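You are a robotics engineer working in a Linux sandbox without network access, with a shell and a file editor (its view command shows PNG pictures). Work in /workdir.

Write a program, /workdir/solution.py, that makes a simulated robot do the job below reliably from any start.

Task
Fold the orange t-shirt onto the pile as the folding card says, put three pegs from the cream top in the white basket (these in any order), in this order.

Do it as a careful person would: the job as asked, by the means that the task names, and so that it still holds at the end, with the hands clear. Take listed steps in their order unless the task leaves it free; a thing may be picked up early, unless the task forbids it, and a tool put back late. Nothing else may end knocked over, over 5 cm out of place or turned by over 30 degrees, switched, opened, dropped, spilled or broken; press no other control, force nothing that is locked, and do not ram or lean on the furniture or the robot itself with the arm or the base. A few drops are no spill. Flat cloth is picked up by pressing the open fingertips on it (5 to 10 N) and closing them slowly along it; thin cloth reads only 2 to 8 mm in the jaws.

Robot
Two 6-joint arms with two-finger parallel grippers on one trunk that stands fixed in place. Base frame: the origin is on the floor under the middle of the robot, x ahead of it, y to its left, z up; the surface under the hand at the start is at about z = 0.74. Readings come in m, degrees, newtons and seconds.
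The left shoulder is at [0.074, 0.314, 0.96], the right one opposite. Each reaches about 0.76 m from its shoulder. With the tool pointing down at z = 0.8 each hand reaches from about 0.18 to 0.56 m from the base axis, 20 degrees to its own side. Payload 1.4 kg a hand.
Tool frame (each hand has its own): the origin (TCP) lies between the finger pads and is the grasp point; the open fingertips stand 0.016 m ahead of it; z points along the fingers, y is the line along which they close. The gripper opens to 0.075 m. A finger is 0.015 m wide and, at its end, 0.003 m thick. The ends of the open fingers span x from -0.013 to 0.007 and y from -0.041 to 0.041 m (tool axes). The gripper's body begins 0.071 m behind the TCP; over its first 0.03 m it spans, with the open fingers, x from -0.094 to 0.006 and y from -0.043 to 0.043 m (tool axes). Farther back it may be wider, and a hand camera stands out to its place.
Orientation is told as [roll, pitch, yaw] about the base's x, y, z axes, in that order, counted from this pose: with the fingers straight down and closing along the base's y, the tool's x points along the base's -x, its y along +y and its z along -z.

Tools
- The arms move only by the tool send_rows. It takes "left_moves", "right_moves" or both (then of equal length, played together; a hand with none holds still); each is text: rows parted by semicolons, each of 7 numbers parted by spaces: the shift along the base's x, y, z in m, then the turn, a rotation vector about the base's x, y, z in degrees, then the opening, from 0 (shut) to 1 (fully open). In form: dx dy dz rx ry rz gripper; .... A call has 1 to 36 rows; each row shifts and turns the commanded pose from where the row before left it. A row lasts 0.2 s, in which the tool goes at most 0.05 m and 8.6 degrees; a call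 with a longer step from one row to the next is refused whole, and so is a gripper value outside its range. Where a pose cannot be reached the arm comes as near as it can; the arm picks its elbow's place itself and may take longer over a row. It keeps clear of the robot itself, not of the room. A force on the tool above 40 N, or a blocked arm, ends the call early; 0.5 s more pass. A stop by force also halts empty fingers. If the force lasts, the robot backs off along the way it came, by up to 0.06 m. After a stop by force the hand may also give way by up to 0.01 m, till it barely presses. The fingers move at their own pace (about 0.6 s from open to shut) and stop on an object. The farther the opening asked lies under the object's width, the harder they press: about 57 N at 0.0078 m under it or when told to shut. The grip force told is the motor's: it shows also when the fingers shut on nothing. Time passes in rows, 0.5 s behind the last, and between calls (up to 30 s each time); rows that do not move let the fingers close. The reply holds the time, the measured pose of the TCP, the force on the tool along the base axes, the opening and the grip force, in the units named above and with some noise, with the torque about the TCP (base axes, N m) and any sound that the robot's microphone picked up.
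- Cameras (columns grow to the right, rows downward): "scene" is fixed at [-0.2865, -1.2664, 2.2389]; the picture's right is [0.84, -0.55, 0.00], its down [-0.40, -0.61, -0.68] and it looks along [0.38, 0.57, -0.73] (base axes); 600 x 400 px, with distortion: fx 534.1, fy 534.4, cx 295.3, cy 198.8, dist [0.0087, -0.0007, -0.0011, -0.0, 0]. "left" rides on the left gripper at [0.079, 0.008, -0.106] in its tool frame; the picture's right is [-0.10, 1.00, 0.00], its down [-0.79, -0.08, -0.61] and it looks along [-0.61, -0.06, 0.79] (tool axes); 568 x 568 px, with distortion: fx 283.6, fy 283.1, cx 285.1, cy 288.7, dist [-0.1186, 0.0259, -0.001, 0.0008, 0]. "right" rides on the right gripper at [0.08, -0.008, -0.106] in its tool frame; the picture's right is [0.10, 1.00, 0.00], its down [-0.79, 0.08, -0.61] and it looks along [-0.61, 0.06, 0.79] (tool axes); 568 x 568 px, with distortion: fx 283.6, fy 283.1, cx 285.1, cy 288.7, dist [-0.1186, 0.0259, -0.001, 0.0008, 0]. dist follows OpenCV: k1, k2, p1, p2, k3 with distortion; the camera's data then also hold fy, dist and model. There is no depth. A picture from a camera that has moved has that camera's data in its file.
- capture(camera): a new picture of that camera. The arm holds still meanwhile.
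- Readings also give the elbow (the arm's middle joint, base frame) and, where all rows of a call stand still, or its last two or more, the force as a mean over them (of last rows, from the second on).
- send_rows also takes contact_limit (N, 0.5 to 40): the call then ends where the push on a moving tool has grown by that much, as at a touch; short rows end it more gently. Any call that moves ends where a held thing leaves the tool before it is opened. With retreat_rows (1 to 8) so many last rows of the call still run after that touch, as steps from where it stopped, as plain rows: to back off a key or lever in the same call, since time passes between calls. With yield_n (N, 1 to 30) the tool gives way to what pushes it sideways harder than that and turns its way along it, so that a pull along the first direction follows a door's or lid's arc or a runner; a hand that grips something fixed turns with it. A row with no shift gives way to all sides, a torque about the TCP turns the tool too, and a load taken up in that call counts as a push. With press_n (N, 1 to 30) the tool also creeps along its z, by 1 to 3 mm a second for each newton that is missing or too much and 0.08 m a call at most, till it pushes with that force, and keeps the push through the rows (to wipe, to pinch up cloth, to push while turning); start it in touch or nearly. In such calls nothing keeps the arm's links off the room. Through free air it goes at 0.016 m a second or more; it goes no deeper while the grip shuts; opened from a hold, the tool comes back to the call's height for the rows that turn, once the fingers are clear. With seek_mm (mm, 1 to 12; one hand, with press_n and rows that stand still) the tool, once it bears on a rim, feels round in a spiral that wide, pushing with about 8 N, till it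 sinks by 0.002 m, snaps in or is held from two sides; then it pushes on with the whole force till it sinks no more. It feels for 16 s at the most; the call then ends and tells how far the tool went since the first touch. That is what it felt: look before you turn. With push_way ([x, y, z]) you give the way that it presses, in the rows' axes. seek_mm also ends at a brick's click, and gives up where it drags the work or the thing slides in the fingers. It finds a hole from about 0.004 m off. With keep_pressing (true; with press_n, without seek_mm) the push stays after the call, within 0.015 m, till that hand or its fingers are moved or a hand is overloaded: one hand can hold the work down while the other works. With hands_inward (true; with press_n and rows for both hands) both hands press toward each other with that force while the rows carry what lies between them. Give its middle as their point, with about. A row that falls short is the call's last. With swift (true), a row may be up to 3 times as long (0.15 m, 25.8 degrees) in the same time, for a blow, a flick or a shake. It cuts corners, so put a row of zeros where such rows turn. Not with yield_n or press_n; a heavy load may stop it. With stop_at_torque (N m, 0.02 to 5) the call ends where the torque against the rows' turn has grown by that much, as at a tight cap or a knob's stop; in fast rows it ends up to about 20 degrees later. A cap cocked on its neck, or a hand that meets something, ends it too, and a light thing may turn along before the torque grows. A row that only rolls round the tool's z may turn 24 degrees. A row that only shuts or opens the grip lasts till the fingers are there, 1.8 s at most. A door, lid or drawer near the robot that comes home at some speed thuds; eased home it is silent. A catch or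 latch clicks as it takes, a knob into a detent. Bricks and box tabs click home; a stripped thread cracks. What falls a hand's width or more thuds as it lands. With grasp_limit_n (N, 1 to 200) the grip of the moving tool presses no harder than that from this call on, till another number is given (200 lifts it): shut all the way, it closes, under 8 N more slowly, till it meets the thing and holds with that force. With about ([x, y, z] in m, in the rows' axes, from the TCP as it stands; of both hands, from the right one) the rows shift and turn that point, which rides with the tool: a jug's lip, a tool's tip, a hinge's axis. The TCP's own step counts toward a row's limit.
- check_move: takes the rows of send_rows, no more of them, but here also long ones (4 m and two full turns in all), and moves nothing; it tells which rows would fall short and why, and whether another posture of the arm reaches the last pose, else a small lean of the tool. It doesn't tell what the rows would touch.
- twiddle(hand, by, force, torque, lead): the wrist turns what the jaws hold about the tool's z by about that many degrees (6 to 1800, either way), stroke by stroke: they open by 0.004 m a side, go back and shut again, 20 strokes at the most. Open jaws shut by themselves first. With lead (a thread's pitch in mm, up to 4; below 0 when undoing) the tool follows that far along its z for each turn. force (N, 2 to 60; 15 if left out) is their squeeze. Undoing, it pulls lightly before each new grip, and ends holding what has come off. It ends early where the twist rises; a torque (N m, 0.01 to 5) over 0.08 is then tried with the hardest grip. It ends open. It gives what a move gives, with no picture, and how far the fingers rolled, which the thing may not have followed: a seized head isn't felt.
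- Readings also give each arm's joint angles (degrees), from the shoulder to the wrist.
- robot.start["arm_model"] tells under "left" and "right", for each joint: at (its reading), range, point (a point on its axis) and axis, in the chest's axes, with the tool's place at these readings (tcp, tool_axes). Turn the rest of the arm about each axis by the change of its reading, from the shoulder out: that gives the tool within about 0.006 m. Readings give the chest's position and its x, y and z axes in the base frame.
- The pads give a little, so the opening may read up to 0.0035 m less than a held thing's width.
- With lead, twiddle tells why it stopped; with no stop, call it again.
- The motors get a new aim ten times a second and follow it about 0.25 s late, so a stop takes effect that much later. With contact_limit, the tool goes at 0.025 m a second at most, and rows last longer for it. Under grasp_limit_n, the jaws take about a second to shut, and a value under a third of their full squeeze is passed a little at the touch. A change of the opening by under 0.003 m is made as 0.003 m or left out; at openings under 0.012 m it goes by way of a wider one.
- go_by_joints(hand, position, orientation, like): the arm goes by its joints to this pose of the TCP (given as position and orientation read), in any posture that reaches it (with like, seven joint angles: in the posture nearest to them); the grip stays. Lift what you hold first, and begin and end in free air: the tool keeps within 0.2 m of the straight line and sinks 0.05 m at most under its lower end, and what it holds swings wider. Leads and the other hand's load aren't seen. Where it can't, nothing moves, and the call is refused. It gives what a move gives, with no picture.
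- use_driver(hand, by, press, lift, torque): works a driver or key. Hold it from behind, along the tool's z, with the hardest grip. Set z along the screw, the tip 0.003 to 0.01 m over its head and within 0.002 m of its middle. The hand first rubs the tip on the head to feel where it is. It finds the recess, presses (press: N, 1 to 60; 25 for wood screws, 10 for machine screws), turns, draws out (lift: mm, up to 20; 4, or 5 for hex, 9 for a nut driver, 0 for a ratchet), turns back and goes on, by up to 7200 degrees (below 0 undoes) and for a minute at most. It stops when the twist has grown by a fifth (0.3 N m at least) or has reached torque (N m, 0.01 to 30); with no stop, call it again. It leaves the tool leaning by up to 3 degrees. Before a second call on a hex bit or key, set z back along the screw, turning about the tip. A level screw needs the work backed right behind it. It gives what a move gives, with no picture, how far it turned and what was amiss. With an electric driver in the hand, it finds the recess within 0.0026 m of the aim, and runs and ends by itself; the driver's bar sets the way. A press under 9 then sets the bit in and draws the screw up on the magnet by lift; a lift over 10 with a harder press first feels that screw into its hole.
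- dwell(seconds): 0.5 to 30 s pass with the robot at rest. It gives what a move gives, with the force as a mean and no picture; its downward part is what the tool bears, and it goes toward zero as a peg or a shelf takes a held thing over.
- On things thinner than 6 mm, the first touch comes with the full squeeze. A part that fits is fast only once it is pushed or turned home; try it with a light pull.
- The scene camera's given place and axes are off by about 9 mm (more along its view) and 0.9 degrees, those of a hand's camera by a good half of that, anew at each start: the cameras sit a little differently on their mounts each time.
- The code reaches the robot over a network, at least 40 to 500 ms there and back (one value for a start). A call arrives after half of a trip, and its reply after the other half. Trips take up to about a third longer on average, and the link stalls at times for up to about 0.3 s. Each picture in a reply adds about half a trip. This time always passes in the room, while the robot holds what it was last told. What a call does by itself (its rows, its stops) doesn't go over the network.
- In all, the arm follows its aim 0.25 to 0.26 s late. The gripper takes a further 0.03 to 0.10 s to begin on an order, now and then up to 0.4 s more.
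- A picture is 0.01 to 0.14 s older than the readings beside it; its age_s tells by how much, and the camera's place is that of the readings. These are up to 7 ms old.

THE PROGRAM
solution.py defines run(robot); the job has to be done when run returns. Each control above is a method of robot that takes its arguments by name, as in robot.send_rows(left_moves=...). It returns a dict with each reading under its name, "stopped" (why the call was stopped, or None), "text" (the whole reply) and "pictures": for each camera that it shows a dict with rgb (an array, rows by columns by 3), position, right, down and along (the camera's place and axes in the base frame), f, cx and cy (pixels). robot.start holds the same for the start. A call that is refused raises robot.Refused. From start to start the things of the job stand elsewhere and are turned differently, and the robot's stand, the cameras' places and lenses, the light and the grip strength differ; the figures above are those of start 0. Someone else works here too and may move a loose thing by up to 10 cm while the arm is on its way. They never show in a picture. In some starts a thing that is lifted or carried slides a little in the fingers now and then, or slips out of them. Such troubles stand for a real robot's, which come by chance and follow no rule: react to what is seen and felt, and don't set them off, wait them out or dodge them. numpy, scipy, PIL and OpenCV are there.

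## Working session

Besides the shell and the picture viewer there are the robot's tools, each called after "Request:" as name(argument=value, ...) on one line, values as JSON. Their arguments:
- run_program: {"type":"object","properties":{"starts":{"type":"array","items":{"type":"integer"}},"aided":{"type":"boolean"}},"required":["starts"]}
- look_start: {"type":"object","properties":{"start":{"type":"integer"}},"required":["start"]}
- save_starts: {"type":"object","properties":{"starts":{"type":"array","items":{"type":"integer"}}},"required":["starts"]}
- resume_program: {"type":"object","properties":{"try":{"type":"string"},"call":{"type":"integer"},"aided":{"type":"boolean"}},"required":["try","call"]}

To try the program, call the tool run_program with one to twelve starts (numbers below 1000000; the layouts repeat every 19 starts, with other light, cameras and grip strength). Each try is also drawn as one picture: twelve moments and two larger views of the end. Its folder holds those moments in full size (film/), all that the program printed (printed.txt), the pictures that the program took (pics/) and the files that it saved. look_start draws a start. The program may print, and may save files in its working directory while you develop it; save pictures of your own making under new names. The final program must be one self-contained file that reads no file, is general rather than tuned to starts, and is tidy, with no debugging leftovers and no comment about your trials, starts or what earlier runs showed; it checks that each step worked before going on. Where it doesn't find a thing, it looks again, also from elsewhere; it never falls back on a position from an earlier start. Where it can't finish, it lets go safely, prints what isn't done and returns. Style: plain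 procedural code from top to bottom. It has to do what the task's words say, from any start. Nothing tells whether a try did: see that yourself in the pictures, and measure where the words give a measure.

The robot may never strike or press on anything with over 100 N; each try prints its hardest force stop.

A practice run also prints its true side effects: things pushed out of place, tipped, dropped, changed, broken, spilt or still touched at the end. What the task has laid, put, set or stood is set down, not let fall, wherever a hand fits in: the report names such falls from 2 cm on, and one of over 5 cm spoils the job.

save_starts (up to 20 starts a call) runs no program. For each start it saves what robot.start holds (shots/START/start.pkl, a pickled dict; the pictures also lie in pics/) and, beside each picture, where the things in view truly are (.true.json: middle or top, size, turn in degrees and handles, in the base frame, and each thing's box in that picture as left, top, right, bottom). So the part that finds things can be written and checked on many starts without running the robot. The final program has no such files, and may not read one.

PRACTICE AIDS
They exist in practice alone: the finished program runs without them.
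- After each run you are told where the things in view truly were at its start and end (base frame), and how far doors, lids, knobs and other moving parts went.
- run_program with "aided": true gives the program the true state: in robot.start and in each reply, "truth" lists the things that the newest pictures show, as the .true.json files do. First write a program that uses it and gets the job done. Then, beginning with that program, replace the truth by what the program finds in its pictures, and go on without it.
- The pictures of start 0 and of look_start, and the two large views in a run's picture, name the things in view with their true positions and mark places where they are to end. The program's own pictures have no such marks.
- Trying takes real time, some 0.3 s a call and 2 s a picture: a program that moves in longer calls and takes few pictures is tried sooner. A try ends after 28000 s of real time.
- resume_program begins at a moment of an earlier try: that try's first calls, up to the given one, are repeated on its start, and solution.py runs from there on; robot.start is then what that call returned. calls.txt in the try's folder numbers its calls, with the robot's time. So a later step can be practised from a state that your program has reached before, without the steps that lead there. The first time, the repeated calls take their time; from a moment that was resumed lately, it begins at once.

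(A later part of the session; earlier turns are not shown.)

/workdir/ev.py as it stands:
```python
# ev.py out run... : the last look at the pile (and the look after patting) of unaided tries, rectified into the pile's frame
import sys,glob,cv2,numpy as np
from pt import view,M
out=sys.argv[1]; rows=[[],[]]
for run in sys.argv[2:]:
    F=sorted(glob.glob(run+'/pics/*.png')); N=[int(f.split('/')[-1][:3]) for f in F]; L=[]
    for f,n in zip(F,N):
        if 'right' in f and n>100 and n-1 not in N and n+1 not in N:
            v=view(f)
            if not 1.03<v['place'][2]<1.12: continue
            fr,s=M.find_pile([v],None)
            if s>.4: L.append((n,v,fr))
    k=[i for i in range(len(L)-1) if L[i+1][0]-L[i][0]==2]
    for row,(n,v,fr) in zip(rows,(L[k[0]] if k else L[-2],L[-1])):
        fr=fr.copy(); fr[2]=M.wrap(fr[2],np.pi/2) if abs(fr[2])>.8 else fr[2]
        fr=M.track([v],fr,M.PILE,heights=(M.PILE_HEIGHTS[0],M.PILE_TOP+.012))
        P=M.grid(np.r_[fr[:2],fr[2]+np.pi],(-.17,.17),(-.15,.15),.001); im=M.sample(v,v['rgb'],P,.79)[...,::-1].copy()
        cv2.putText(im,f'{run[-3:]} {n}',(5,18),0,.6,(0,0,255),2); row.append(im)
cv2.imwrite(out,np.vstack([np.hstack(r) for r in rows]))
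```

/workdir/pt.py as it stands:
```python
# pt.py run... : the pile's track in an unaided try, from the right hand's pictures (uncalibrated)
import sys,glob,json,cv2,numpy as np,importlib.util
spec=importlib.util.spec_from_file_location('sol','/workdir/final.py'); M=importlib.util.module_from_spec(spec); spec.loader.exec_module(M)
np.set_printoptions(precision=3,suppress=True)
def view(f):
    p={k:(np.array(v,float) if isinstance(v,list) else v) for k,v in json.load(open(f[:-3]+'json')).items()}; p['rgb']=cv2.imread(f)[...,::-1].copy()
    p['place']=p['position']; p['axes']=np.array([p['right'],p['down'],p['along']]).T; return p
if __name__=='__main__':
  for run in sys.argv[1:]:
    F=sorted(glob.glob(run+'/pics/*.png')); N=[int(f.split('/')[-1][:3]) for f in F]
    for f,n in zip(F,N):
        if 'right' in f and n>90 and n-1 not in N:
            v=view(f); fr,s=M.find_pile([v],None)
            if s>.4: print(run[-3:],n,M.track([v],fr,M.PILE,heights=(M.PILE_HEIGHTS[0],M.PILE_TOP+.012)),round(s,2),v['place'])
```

View /workdir/v/a.png

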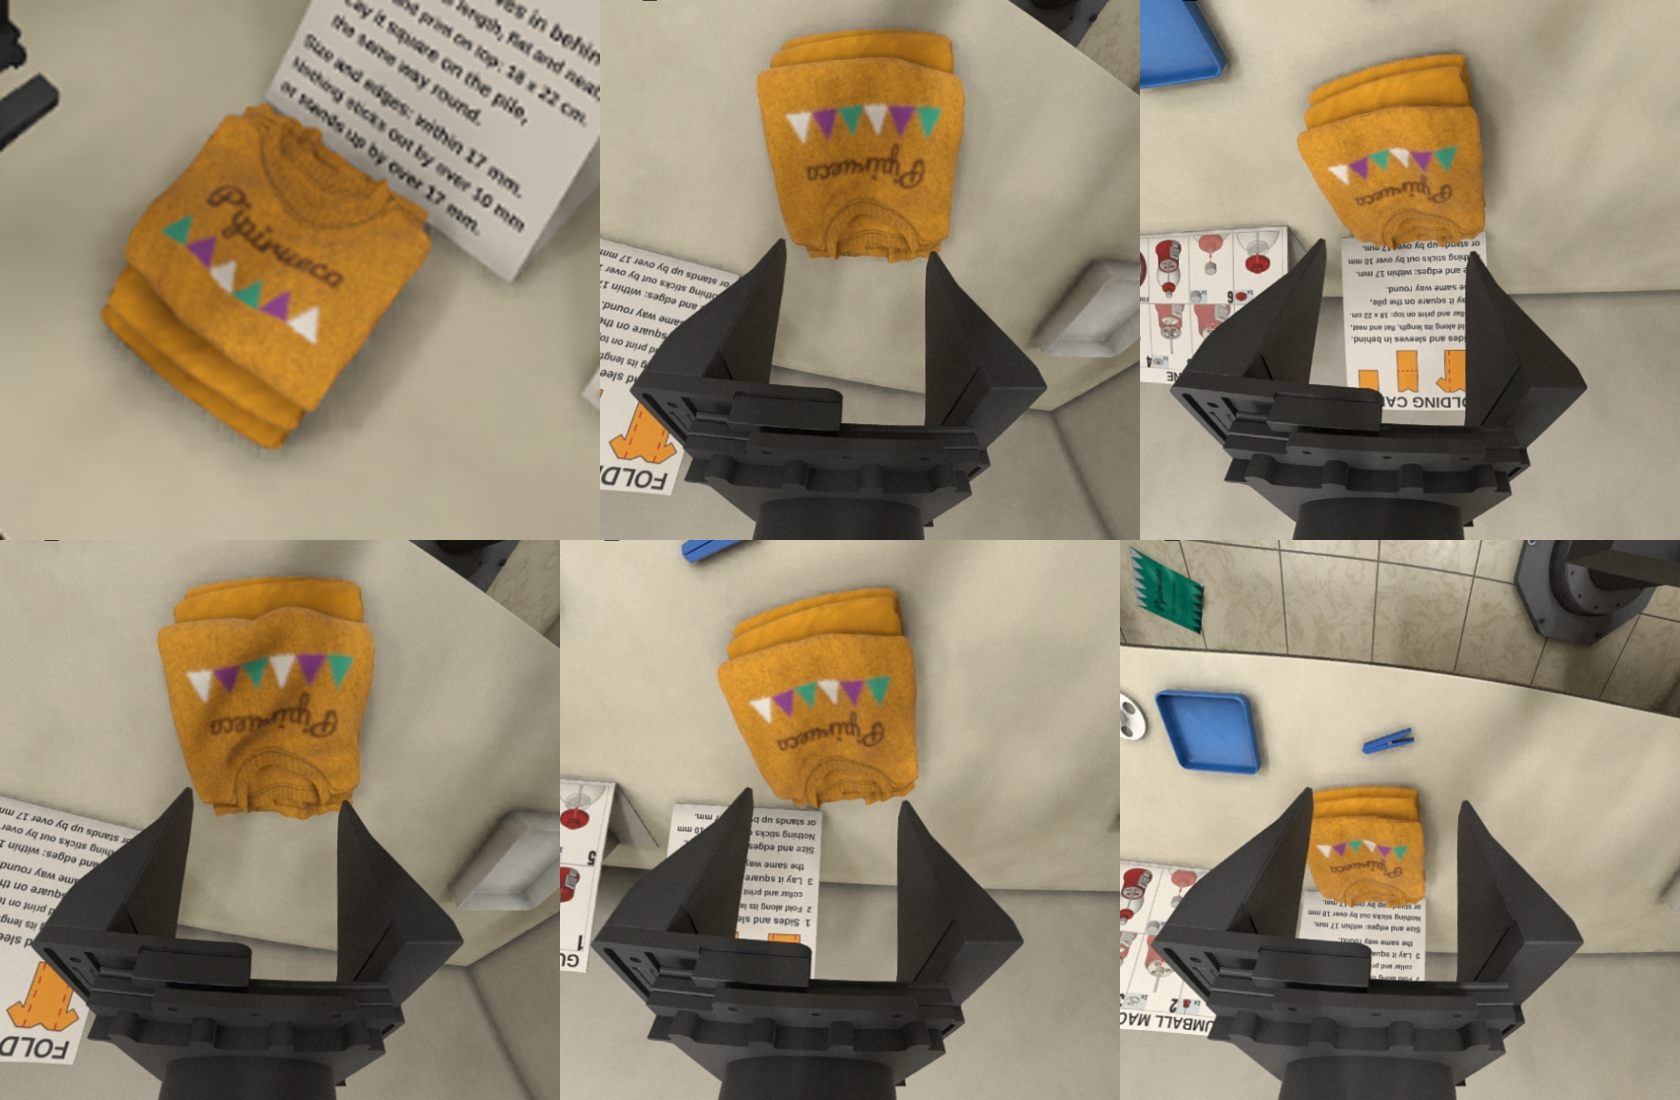

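Request:
run_program(starts=[229,240,242,243,244,246])

```text
start 229: the program ran to its end; ended at 472 s after 251 calls; force stops 0; side effects: none; picture: runs/036_start229/film.png
truly, at the start (base frame, m): orange t-shirt middle [0.466, -0.179, 0.742], its own corners (two of the hem, then the upper outer ends) [[0.589, -0.437, 0.742], [0.261, -0.378, 0.742], [0.238, -0.021, 0.743], [0.735, -0.111, 0.743]], the middle of its top edge [0.502, 0.02, 0.742], 100% lying open; peg middle [0.259, -0.539, 0.746], turned -105.0 degrees; peg middle [0.449, 0.437, 0.746], turned 30.0 degrees; peg middle [0.571, 0.237, 0.746], turned 105.0 degrees
truly, at the end (base frame, m): orange t-shirt middle [0.436, -0.581, 0.793], its own corners (two of the hem, then the upper outer ends) [[0.543, -0.604, 0.797], [0.523, -0.642, 0.795], [0.469, -0.611, 0.796], [0.47, -0.587, 0.786]], the middle of its top edge [0.528, -0.615, 0.799], 27% lying open; peg middle [0.65, 0.437, 0.75], turned -13.0 degrees; white basket top [0.66, 0.415, 0.744], turned 77.0 degrees; peg middle [0.633, 0.397, 0.75], turned 6.0 degrees; peg middle [0.618, 0.427, 0.759], turned 34.0 degrees; folded orange t-shirt middle [0.44, -0.577, 0.771], turned -107.0 degrees; folded orange t-shirt middle [0.441, -0.562, 0.75], turned -109.0 degrees; blue scrap tray middle [0.28, -0.81, 0.751], turned -90.0 degrees

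start 240: the program ran to its end; ended at 577 s after 277 calls; force stops 0; side effects: none; picture: runs/036_start240/film.png
truly, at the start (base frame, m): orange t-shirt middle [0.515, -0.129, 0.742], its own corners (two of the hem, then the upper outer ends) [[0.687, -0.356, 0.742], [0.354, -0.365, 0.742], [0.26, -0.02, 0.743], [0.764, -0.008, 0.743]], the middle of its top edge [0.51, 0.074, 0.742], 100% lying open; peg middle [0.302, -0.567, 0.746], turned 100.0 degrees; white basket top [0.774, 0.462, 0.744], turned 83.0 degrees; peg middle [0.459, 0.412, 0.746], turned -123.0 degrees; peg middle [0.37, 0.468, 0.746], turned 174.0 degrees; folded orange t-shirt middle [0.495, -0.55, 0.771], turned -92.0 degrees; folded orange t-shirt middle [0.493, -0.549, 0.75], turned -95.0 degrees; blue scrap tray middle [0.33, -0.76, 0.751], turned -90.0 degrees
truly, at the end (base frame, m): orange t-shirt middle [0.484, -0.54, 0.792], its own corners (two of the hem, then the upper outer ends) [[0.585, -0.537, 0.797], [0.581, -0.594, 0.805], [0.498, -0.507, 0.795], [0.51, -0.569, 0.786]], the middle of its top edge [0.58, -0.554, 0.798], 28% lying open; peg middle [0.741, 0.474, 0.75], turned -163.0 degrees; white basket top [0.768, 0.461, 0.744], turned 83.0 degrees; peg middle [0.745, 0.428, 0.75], turned -96.0 degrees; peg middle [0.74, 0.449, 0.762], turned -13.0 degrees; folded orange t-shirt middle [0.486, -0.541, 0.771], turned -92.0 degrees; folded orange t-shirt middle [0.485, -0.547, 0.75], turned -94.0 degrees; blue scrap tray middle [0.33, -0.76, 0.751], turned -90.0 degrees
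Trying again: the hand does not get to a peg

start 242: the program ran to its end; ended at 496 s after 282 calls; force stops 0; side effects: none; picture: runs/036_start242/film.png
truly, at the start (base frame, m): orange t-shirt middle [0.564, -0.179, 0.742], its own corners (two of the hem, then the upper outer ends) [[0.774, -0.372, 0.742], [0.448, -0.44, 0.742], [0.293, -0.118, 0.743], [0.787, -0.015, 0.743]], the middle of its top edge [0.522, 0.019, 0.742], 100% lying open; peg middle [0.351, -0.554, 0.746], turned 69.0 degrees; white basket top [0.573, 0.258, 0.744], turned -124.0 degrees; peg middle [0.375, 0.275, 0.746], turned -159.0 degrees; peg middle [0.361, 0.157, 0.746], turned -86.0 degrees; folded orange t-shirt middle [0.555, -0.605, 0.771], turned -76.0 degrees; folded orange t-shirt middle [0.554, -0.596, 0.75], turned -79.0 degrees; white basket middle [0.573, 0.258, 0.765], turned -124.0 degrees; blue scrap tray middle [0.38, -0.81, 0.751], turned -90.0 degrees
truly, at the end (base frame, m): orange t-shirt middle [0.55, -0.606, 0.793], its own corners (two of the hem, then the upper outer ends) [[0.631, -0.516, 0.798], [0.671, -0.61, 0.792], [0.548, -0.577, 0.795], [0.58, -0.593, 0.787]], the middle of its top edge [0.645, -0.572, 0.795], 26% lying open; peg middle [0.524, 0.274, 0.75], turned 176.0 degrees; white basket top [0.569, 0.258, 0.744], turned -124.0 degrees; peg middle [0.55, 0.227, 0.75], turned -33.0 degrees; peg middle [0.608, 0.279, 0.75], turned -92.0 degrees; white basket middle [0.569, 0.258, 0.765], turned -124.0 degrees; folded orange t-shirt middle [0.552, -0.608, 0.771], turned -77.0 degrees; folded orange t-shirt middle [0.552, -0.603, 0.75], turned -77.0 degrees; blue scrap tray middle [0.38, -0.81, 0.751], turned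 -90.0 degrees
Trying again: the fingers missed a peg

start 243: the program ran to its end; ended at 488 s after 249 calls; force stops 0; side effects: none; picture: runs/036_start243/film.png
truly, at the start (base frame, m): orange t-shirt middle [0.465, -0.242, 0.742], its own corners (two of the hem, then the upper outer ends) [[0.293, -0.014, 0.742], [0.626, -0.006, 0.742], [0.72, -0.35, 0.743], [0.215, -0.362, 0.743]], the middle of its top edge [0.47, -0.444, 0.742], 100% lying open; peg middle [0.266, 0.106, 0.746], turned -37.0 degrees; white basket top [0.447, 0.218, 0.744], turned -84.0 degrees; peg middle [0.346, 0.393, 0.746], turned 134.0 degrees; peg middle [0.243, -0.619, 0.746], turned 123.0 degrees; white basket middle [0.447, 0.218, 0.765], turned -84.0 degrees; folded orange t-shirt middle [0.451, -0.631, 0.771], turned -80.0 degrees; folded orange t-shirt middle [0.451, -0.621, 0.75], turned -83.0 degrees
truly, at the end (base frame, m): orange t-shirt middle [0.44, -0.64, 0.792], its own corners (two of the hem, then the upper outer ends) [[0.544, -0.599, 0.802], [0.554, -0.666, 0.801], [0.438, -0.586, 0.792], [0.458, -0.673, 0.794]], the middle of its top edge [0.533, -0.635, 0.797], 27% lying open; peg middle [0.452, 0.22, 0.75], turned 168.0 degrees; white basket top [0.448, 0.226, 0.744], turned -84.0 degrees; peg middle [0.422, 0.179, 0.75], turned -21.0 degrees; peg middle [0.463, 0.259, 0.75], turned 176.0 degrees; white basket middle [0.448, 0.226, 0.765], turned -84.0 degrees; folded orange t-shirt middle [0.448, -0.633, 0.771], turned -82.0 degrees; folded orange t-shirt middle [0.449, -0.628, 0.75], turned -83.0 degrees; blue scrap tray middle [0.28, -0.86, 0.751], turned -90.0 degrees

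start 244: the program ran to its end; ended at 449 s after 258 calls; force stops 0; side effects: none; picture: runs/036_start244/film.png
truly, at the start (base frame, m): orange t-shirt middle [0.515, -0.141, 0.742], its own corners (two of the hem, then the upper outer ends) [[0.334, 0.079, 0.742], [0.666, 0.101, 0.742], [0.775, -0.239, 0.743], [0.271, -0.272, 0.743]], the middle of its top edge [0.529, -0.343, 0.742], 100% lying open; peg middle [0.419, 0.52, 0.746], turned -2.0 degrees; white basket top [0.48, 0.338, 0.744], turned -93.0 degrees; peg middle [0.647, 0.316, 0.746], turned -105.0 degrees; peg middle [0.275, -0.62, 0.746], turned 6.0 degrees; folded orange t-shirt middle [0.482, -0.506, 0.771], turned -112.0 degrees; folded orange t-shirt middle [0.48, -0.498, 0.75], turned -115.0 degrees; white basket middle [0.48, 0.338, 0.765], turned -93.0 degrees; blue scrap tray middle [0.33, -0.76, 0.751], turned -90.0 degrees
truly, at the end (base frame, m): orange t-shirt middle [0.488, -0.493, 0.796], its own corners (two of the hem, then the upper outer ends) [[0.579, -0.487, 0.791], [0.566, -0.553, 0.79], [0.513, -0.482, 0.795], [0.504, -0.523, 0.801]], the middle of its top edge [0.587, -0.524, 0.793], 24% lying open; peg middle [0.481, 0.343, 0.75], turned 6.0 degrees; white basket top [0.479, 0.341, 0.744], turned -93.0 degrees; peg middle [0.475, 0.39, 0.75], turned 13.0 degrees; peg middle [0.497, 0.3, 0.75], turned -179.0 degrees; white basket middle [0.479, 0.341, 0.765], turned -93.0 degrees; folded orange t-shirt middle [0.507, -0.493, 0.771], turned -105.0 degrees; folded orange t-shirt middle [0.506, -0.491, 0.75], turned -105.0 degrees; blue scrap tray middle [0.33, -0.76, 0.751], turned -90.0 degrees

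start 246: the program ran to its end; ended at 462 s after 246 calls; force stops 0; side effects: none; picture: runs/036_start246/film.png
truly, at the start (base frame, m): orange t-shirt middle [0.465, -0.142, 0.742], its own corners (two of the hem, then the upper outer ends) [[0.314, 0.101, 0.742], [0.647, 0.078, 0.742], [0.708, -0.273, 0.743], [0.205, -0.239, 0.743]], the middle of its top edge [0.451, -0.344, 0.742], 100% lying open; peg middle [0.423, 0.54, 0.746], turned 53.0 degrees; white basket top [0.458, 0.337, 0.744], turned -64.0 degrees; peg middle [0.237, 0.428, 0.746], turned 135.0 degrees; peg middle [0.235, -0.567, 0.746], turned 168.0 degrees; folded orange t-shirt middle [0.453, -0.576, 0.771], turned -89.0 degrees; folded orange t-shirt middle [0.451, -0.573, 0.75], turned -91.0 degrees; white basket middle [0.458, 0.337, 0.765], turned -64.0 degrees; blue scrap tray middle [0.28, -0.76, 0.751], turned -90.0 degrees
truly, at the end (base frame, m): orange t-shirt middle [0.445, -0.571, 0.793], its own corners (two of the hem, then the upper outer ends) [[0.552, -0.548, 0.796], [0.55, -0.583, 0.795], [0.477, -0.548, 0.789], [0.444, -0.614, 0.796]], the middle of its top edge [0.542, -0.557, 0.797], 26% lying open; peg middle [0.433, 0.324, 0.75], turned 6.0 degrees; white basket top [0.452, 0.335, 0.744], turned -62.0 degrees; peg middle [0.429, 0.368, 0.75], turned -169.0 degrees; peg middle [0.503, 0.323, 0.75], turned -130.0 degrees; white basket middle [0.452, 0.335, 0.765], turned -62.0 degrees; folded orange t-shirt middle [0.45, -0.57, 0.771], turned -91.0 degrees; folded orange t-shirt middle [0.449, -0.573, 0.75], turned -94.0 degrees; blue scrap tray middle [0.28, -0.76, 0.751], turned -90.0 degrees
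```

```bash
cd /workdir && python3 ev.py v/a.png runs/036* && python3 - <<'E'
import cv2,glob,numpy as np
ims=[]
for r in sorted(glob.glob('runs/036*')):
    f=sorted(glob.glob(r+'/film/*.png'))[-1]; a=cv2.imread(f); cv2.putText(a,r[-3:],(5,20),0,.7,(0,0,255),2); ims.append(a)
cv2.imwrite('v/b.png',np.vstack([np.hstack(ims[:3]),np.hstack(ims[3:])]))
E
```

```text
(no output)
```

View /workdir/v/a.png

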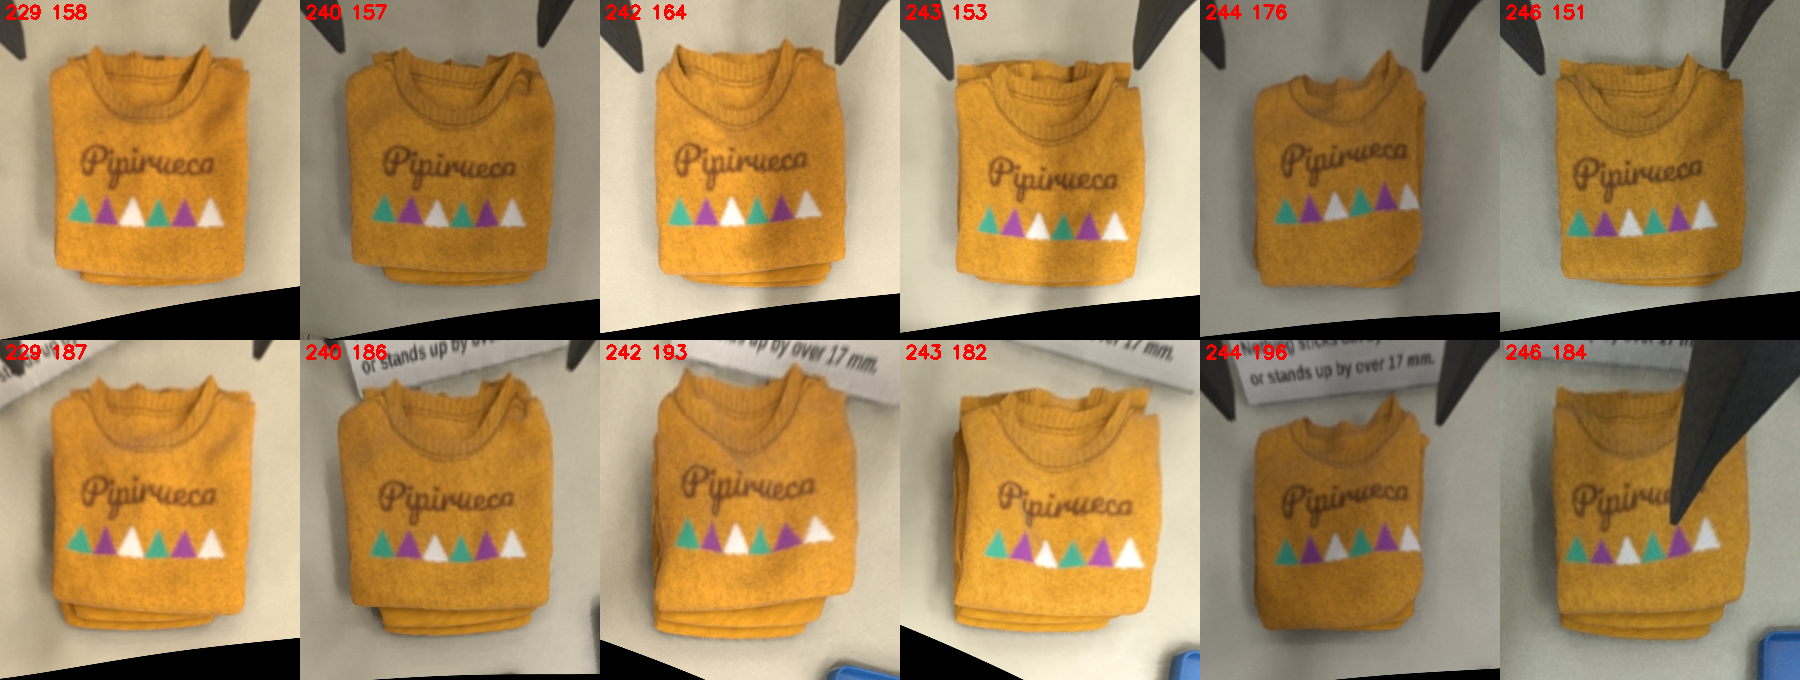

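View /workdir/v/b.png

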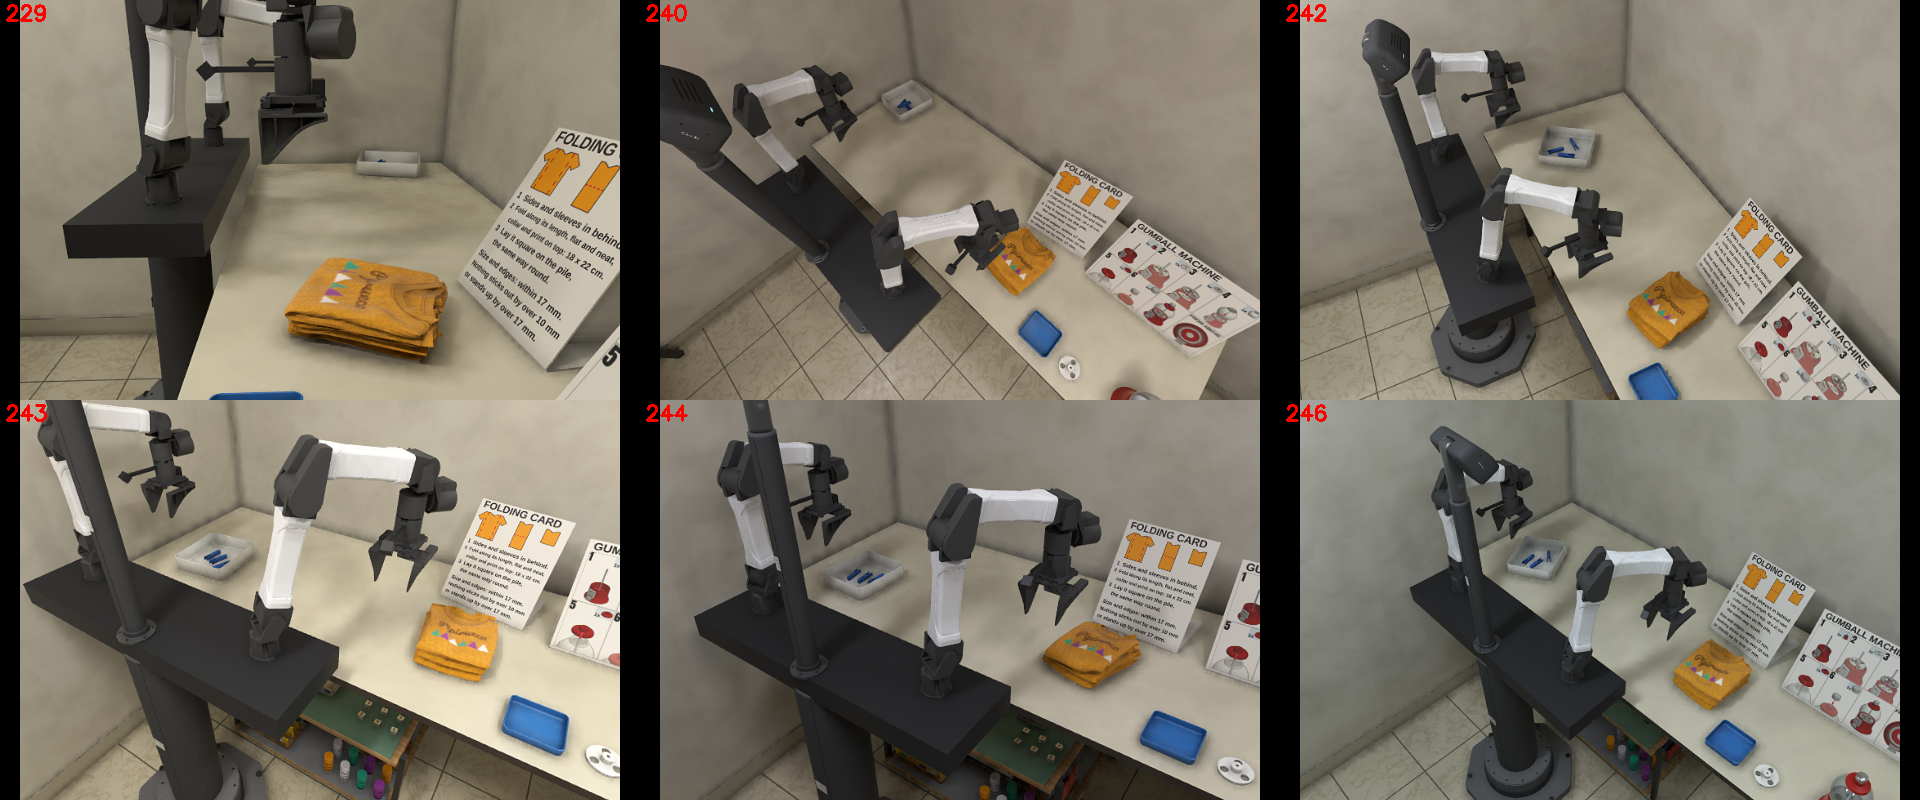

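```bash
cd /workdir && cat runs/036_start244/printed.txt; ls runs/036_start244/pics | grep png | tr '\n' ' '; echo; ls runs/036_start246/pics | grep png | tr '\n' ' '; echo; cat mont.py; cat pt.py | head -40; head -c 600 runs/036_start244/calls.txt
```

```text
000_left.png 000_right.png 000_scene.png 002_left.png 003_right.png 006_left.png 007_right.png 008_scene.png 010_left.png 011_right.png 013_left.png 015_right.png 017_left.png 018_right.png 025_left.png 026_right.png 028_left.png 029_right.png 032_left.png 033_right.png 043_left.png 044_right.png 053_left.png 054_right.png 064_left.png 065_right.png 076_left.png 077_right.png 085_left.png 086_right.png 091_left.png 092_right.png 101_left.png 102_right.png 111_left.png 112_right.png 120_left.png 121_right.png 124_right.png 133_right.png 135_left.png 136_right.png 139_left.png 140_right.png 162_left.png 163_right.png 171_right.png 176_right.png 178_right.png 187_right.png 196_right.png 198_left.png 199_right.png 201_left.png 202_right.png 204_left.png 208_left.png 211_left.png 218_left.png 221_left.png 228_left.png 231_left.png 240_left.png 242_left.png 252_right.png 255_right.png 272_left.png 275_left.png 283_left.png 285_left.png 293_left.png 294_right.png 297_left.png 298_right.png 300_left.png 
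000_left.png 000_right.png 000_scene.png 002_left.png 003_right.png 006_left.png 007_right.png 008_scene.png 010_left.png 011_right.png 014_left.png 015_right.png 017_left.png 018_right.png 025_left.png 026_right.png 028_left.png 029_right.png 032_left.png 033_right.png 043_left.png 044_right.png 053_left.png 054_right.png 064_left.png 065_right.png 076_left.png 077_right.png 085_left.png 086_right.png 091_left.png 092_right.png 101_left.png 102_right.png 111_left.png 112_right.png 115_right.png 124_right.png 126_left.png 127_right.png 130_left.png 131_right.png 138_left.png 139_right.png 146_right.png 151_right.png 153_right.png 162_right.png 171_right.png 180_right.png 182_left.png 184_right.png 186_left.png 187_right.png 189_left.png 192_left.png 195_left.png 204_left.png 207_left.png 215_left.png 219_left.png 226_left.png 228_left.png 237_right.png 240_right.png 257_left.png 259_left.png 262_left.png 269_left.png 272_left.png 279_left.png 280_right.png 282_left.png 283_right.png 285_left.png 
import sys, cv2, numpy as np, glob
# mont.py out cols scale files...   hand pictures are turned upright
out,cols,sc=sys.argv[1],int(sys.argv[2]),float(sys.argv[3])
ims=[]
for f in sys.argv[4:]:
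    im=cv2.imread(f)
    if f.endswith(('_left.png','_right.png')): im=im[::-1,::-1].copy()
    h=int(568*sc); im=cv2.resize(im,(int(im.shape[1]*h/im.shape[0]),h),interpolation=cv2.INTER_AREA if sc<1 else cv2.INTER_CUBIC)
    cv2.putText(im,f.split('/')[-1][:-4],(3,14),0,0.5,(0,255,255),1)
    ims.append(im)
rows=[np.hstack(ims[i:i+cols]) for i in range(0,len(ims),cols)]
W=max(r.shape[1] for r in rows)
cv2.imwrite(out,np.vstack([np.pad(r,((0,0),(0,W-r.shape[1]),(0,0))) for r in rows]))
# pt.py run... : the pile's track in an unaided try, from the right hand's pictures (uncalibrated)
import sys,glob,json,cv2,numpy as np,importlib.util
spec=importlib.util.spec_from_file_location('sol','/workdir/final.py'); M=importlib.util.module_from_spec(spec); spec.loader.exec_module(M)
np.set_printoptions(precision=3,suppress=True)
def view(f):
    p={k:(np.array(v,float) if isinstance(v,list) else v) for k,v in json.load(open(f[:-3]+'json')).items()}; p['rgb']=cv2.imread(f)[...,::-1].copy()
    p['place']=p['position']; p['axes']=np.array([p['right'],p['down'],p['along']]).T; return p
if __name__=='__main__':
  for run in sys.argv[1:]:
    F=sorted(glob.glob(run+'/pics/*.png')); N=[int(f.split('/')[-1][:3]) for f in F]
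    for f,n in zip(F,N):
        if 'right' in f and n>90 and n-1 not in N:
            v=view(f); fr,s=M.find_pile([v],None)
            if s>.4: print(run[-3:],n,M.track([v],fr,M.PILE,heights=(M.PILE_HEIGHTS[0],M.PILE_TOP+.012)),round(s,2),v['place'])
1 2.9 s send_rows
2 3.0 s capture
3 3.1 s capture
4 6.0 s send_rows
5 6.1 s capture
6 6.3 s capture
7 6.4 s capture
8 8.5 s send_rows
9 8.6 s capture
10 8.7 s capture
11 11.4 s send_rows
12 11.5 s capture
13 11.7 s capture
14 13.5 s send_rows
15 13.6 s capture
16 13.8 s capture
17 16.6 s send_rows
18 18.2 s send_rows
19 20.6 s send_rows
20 23.7 s send_rows
21 23.8 s capture
22 23.9 s capture
23 26.4 s send_rows
24 26.5 s capture
25 26.7 s capture
26 30.1 s send_rows
27 30.1 s capture
28 30.3 s capture
29 34.1 s send_rows
30 35.7 s send_rows
31 37.5 s send_rows
32 41.2 s send_rows
33 43.5 s sen
```

View /workdir/runs/036_start244/film.png

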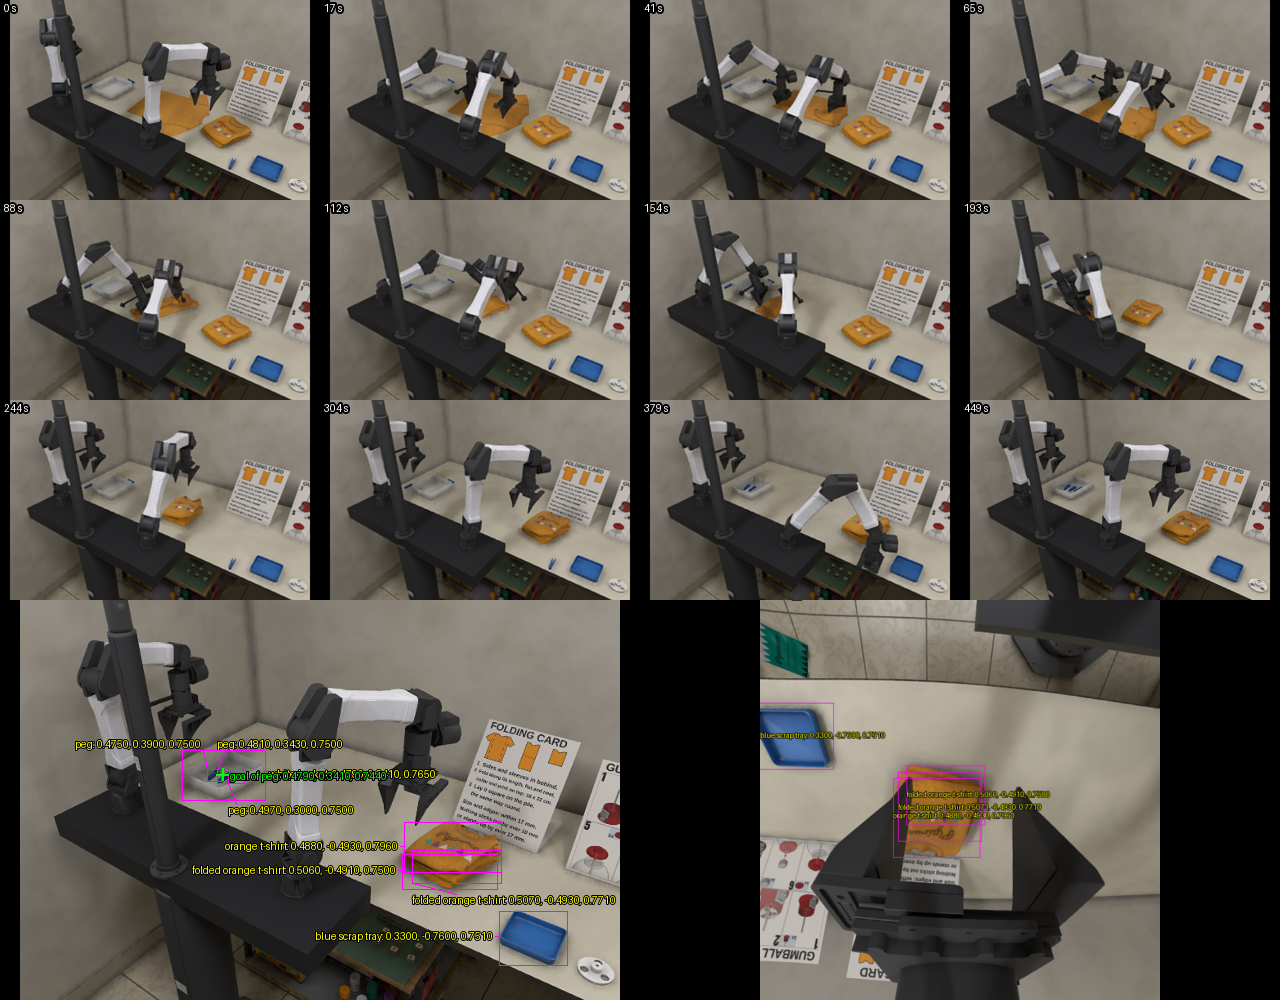

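```bash
cd /workdir && P=runs/036_start244/pics; python3 mont.py v/a.png 5 0.68 $P/086_right.png $P/091_left.png $P/092_right.png $P/101_left.png $P/102_right.png $P/111_left.png $P/112_right.png $P/120_left.png $P/121_right.png $P/124_right.png $P/135_left.png $P/136_right.png $P/139_left.png $P/140_right.png $P/162_left.png $P/163_right.png $P/171_right.png $P/176_right.png $P/187_right.png $P/196_right.png; awk '{printf "%s:%s:%s ", $1,$2,substr($4,1,4)}' runs/036_start244/calls.txt | cut -c1100-3000
```

```text
41.7:send 86:143.0:send 87:145.7:send 88:145.8:capt 89:146.1:capt 90:149.3:send 91:150.9:send 92:154.4:send 93:155.2:send 94:156.4:send 95:159.4:send 96:159.4:capt 97:159.6:capt 98:163.2:send 99:163.3:capt 100:166.5:send 101:167.7:send 102:169.3:send 103:173.7:send 104:174.6:send 105:175.8:send 106:177.7:send 107:177.7:capt 108:180.7:send 109:180.8:capt 110:180.9:capt 111:183.7:send 112:183.8:capt 113:183.9:capt 114:188.7:send 115:190.3:send 116:193.5:send 117:194.9:send 118:201.1:send 119:202.2:send 120:203.8:send 121:205.4:send 122:208.3:send 123:209.5:send 124:211.1:send 125:212.1:send 126:213.7:send 127:215.4:send 128:218.7:send 129:219.7:send 130:220.9:send 131:224.0:send 132:224.1:capt 133:224.3:capt 134:229.6:send 135:233.1:send 136:235.4:send 137:240.8:send 138:244.4:send 139:244.5:capt 140:252.5:send 141:258.7:send 142:260.5:send 143:260.6:capt 144:261.7:send 145:261.8:capt 146:266.1:send 147:267.6:send 148:268.9:send 149:270.3:send 150:271.8:send 151:273.4:send 152:277.5:send 153:277.6:capt 154:282.2:send 155:283.6:send 156:285.0:send 157:286.5:send 158:287.9:send 159:289.5:send 160:293.5:send 161:293.6:capt 162:295.8:send 163:295.8:capt 164:296.0:capt 165:298.6:send 166:298.7:capt 167:298.8:capt 168:300.8:send 169:300.9:capt 170:304.0:send 171:306.9:send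 172:307.0:capt 173:308.3:send 174:309.3:send 175:309.4:capt 176:310.3:send 177:311.1:send 178:314.4:send 179:316.2:send 180:317.6:send 181:319.4:send 182:319.5:capt 183:320.9:send 184:321.0:capt 185:322.6:send 186:323.4:send 187:326.8:send 188:328.2:send 189:329.8:send 190:333.9:send 191:334.1:capt 192:336.1:send 193:337.1:send 194:337.2:capt 195:338.1:send 196:338.9:send 197:342.0:send 198:343.0:send 199:344.2:send 200:345.7:send 201:349.4:send 202:349.5:capt 203:352.4:send 204:352.5:capt 205:354.1:send 206:354.9:send 207:357.9:send 208:359.2:send 209:360.6:send 210:363.1:send 211:371.1:send 212:371.9:send 
```

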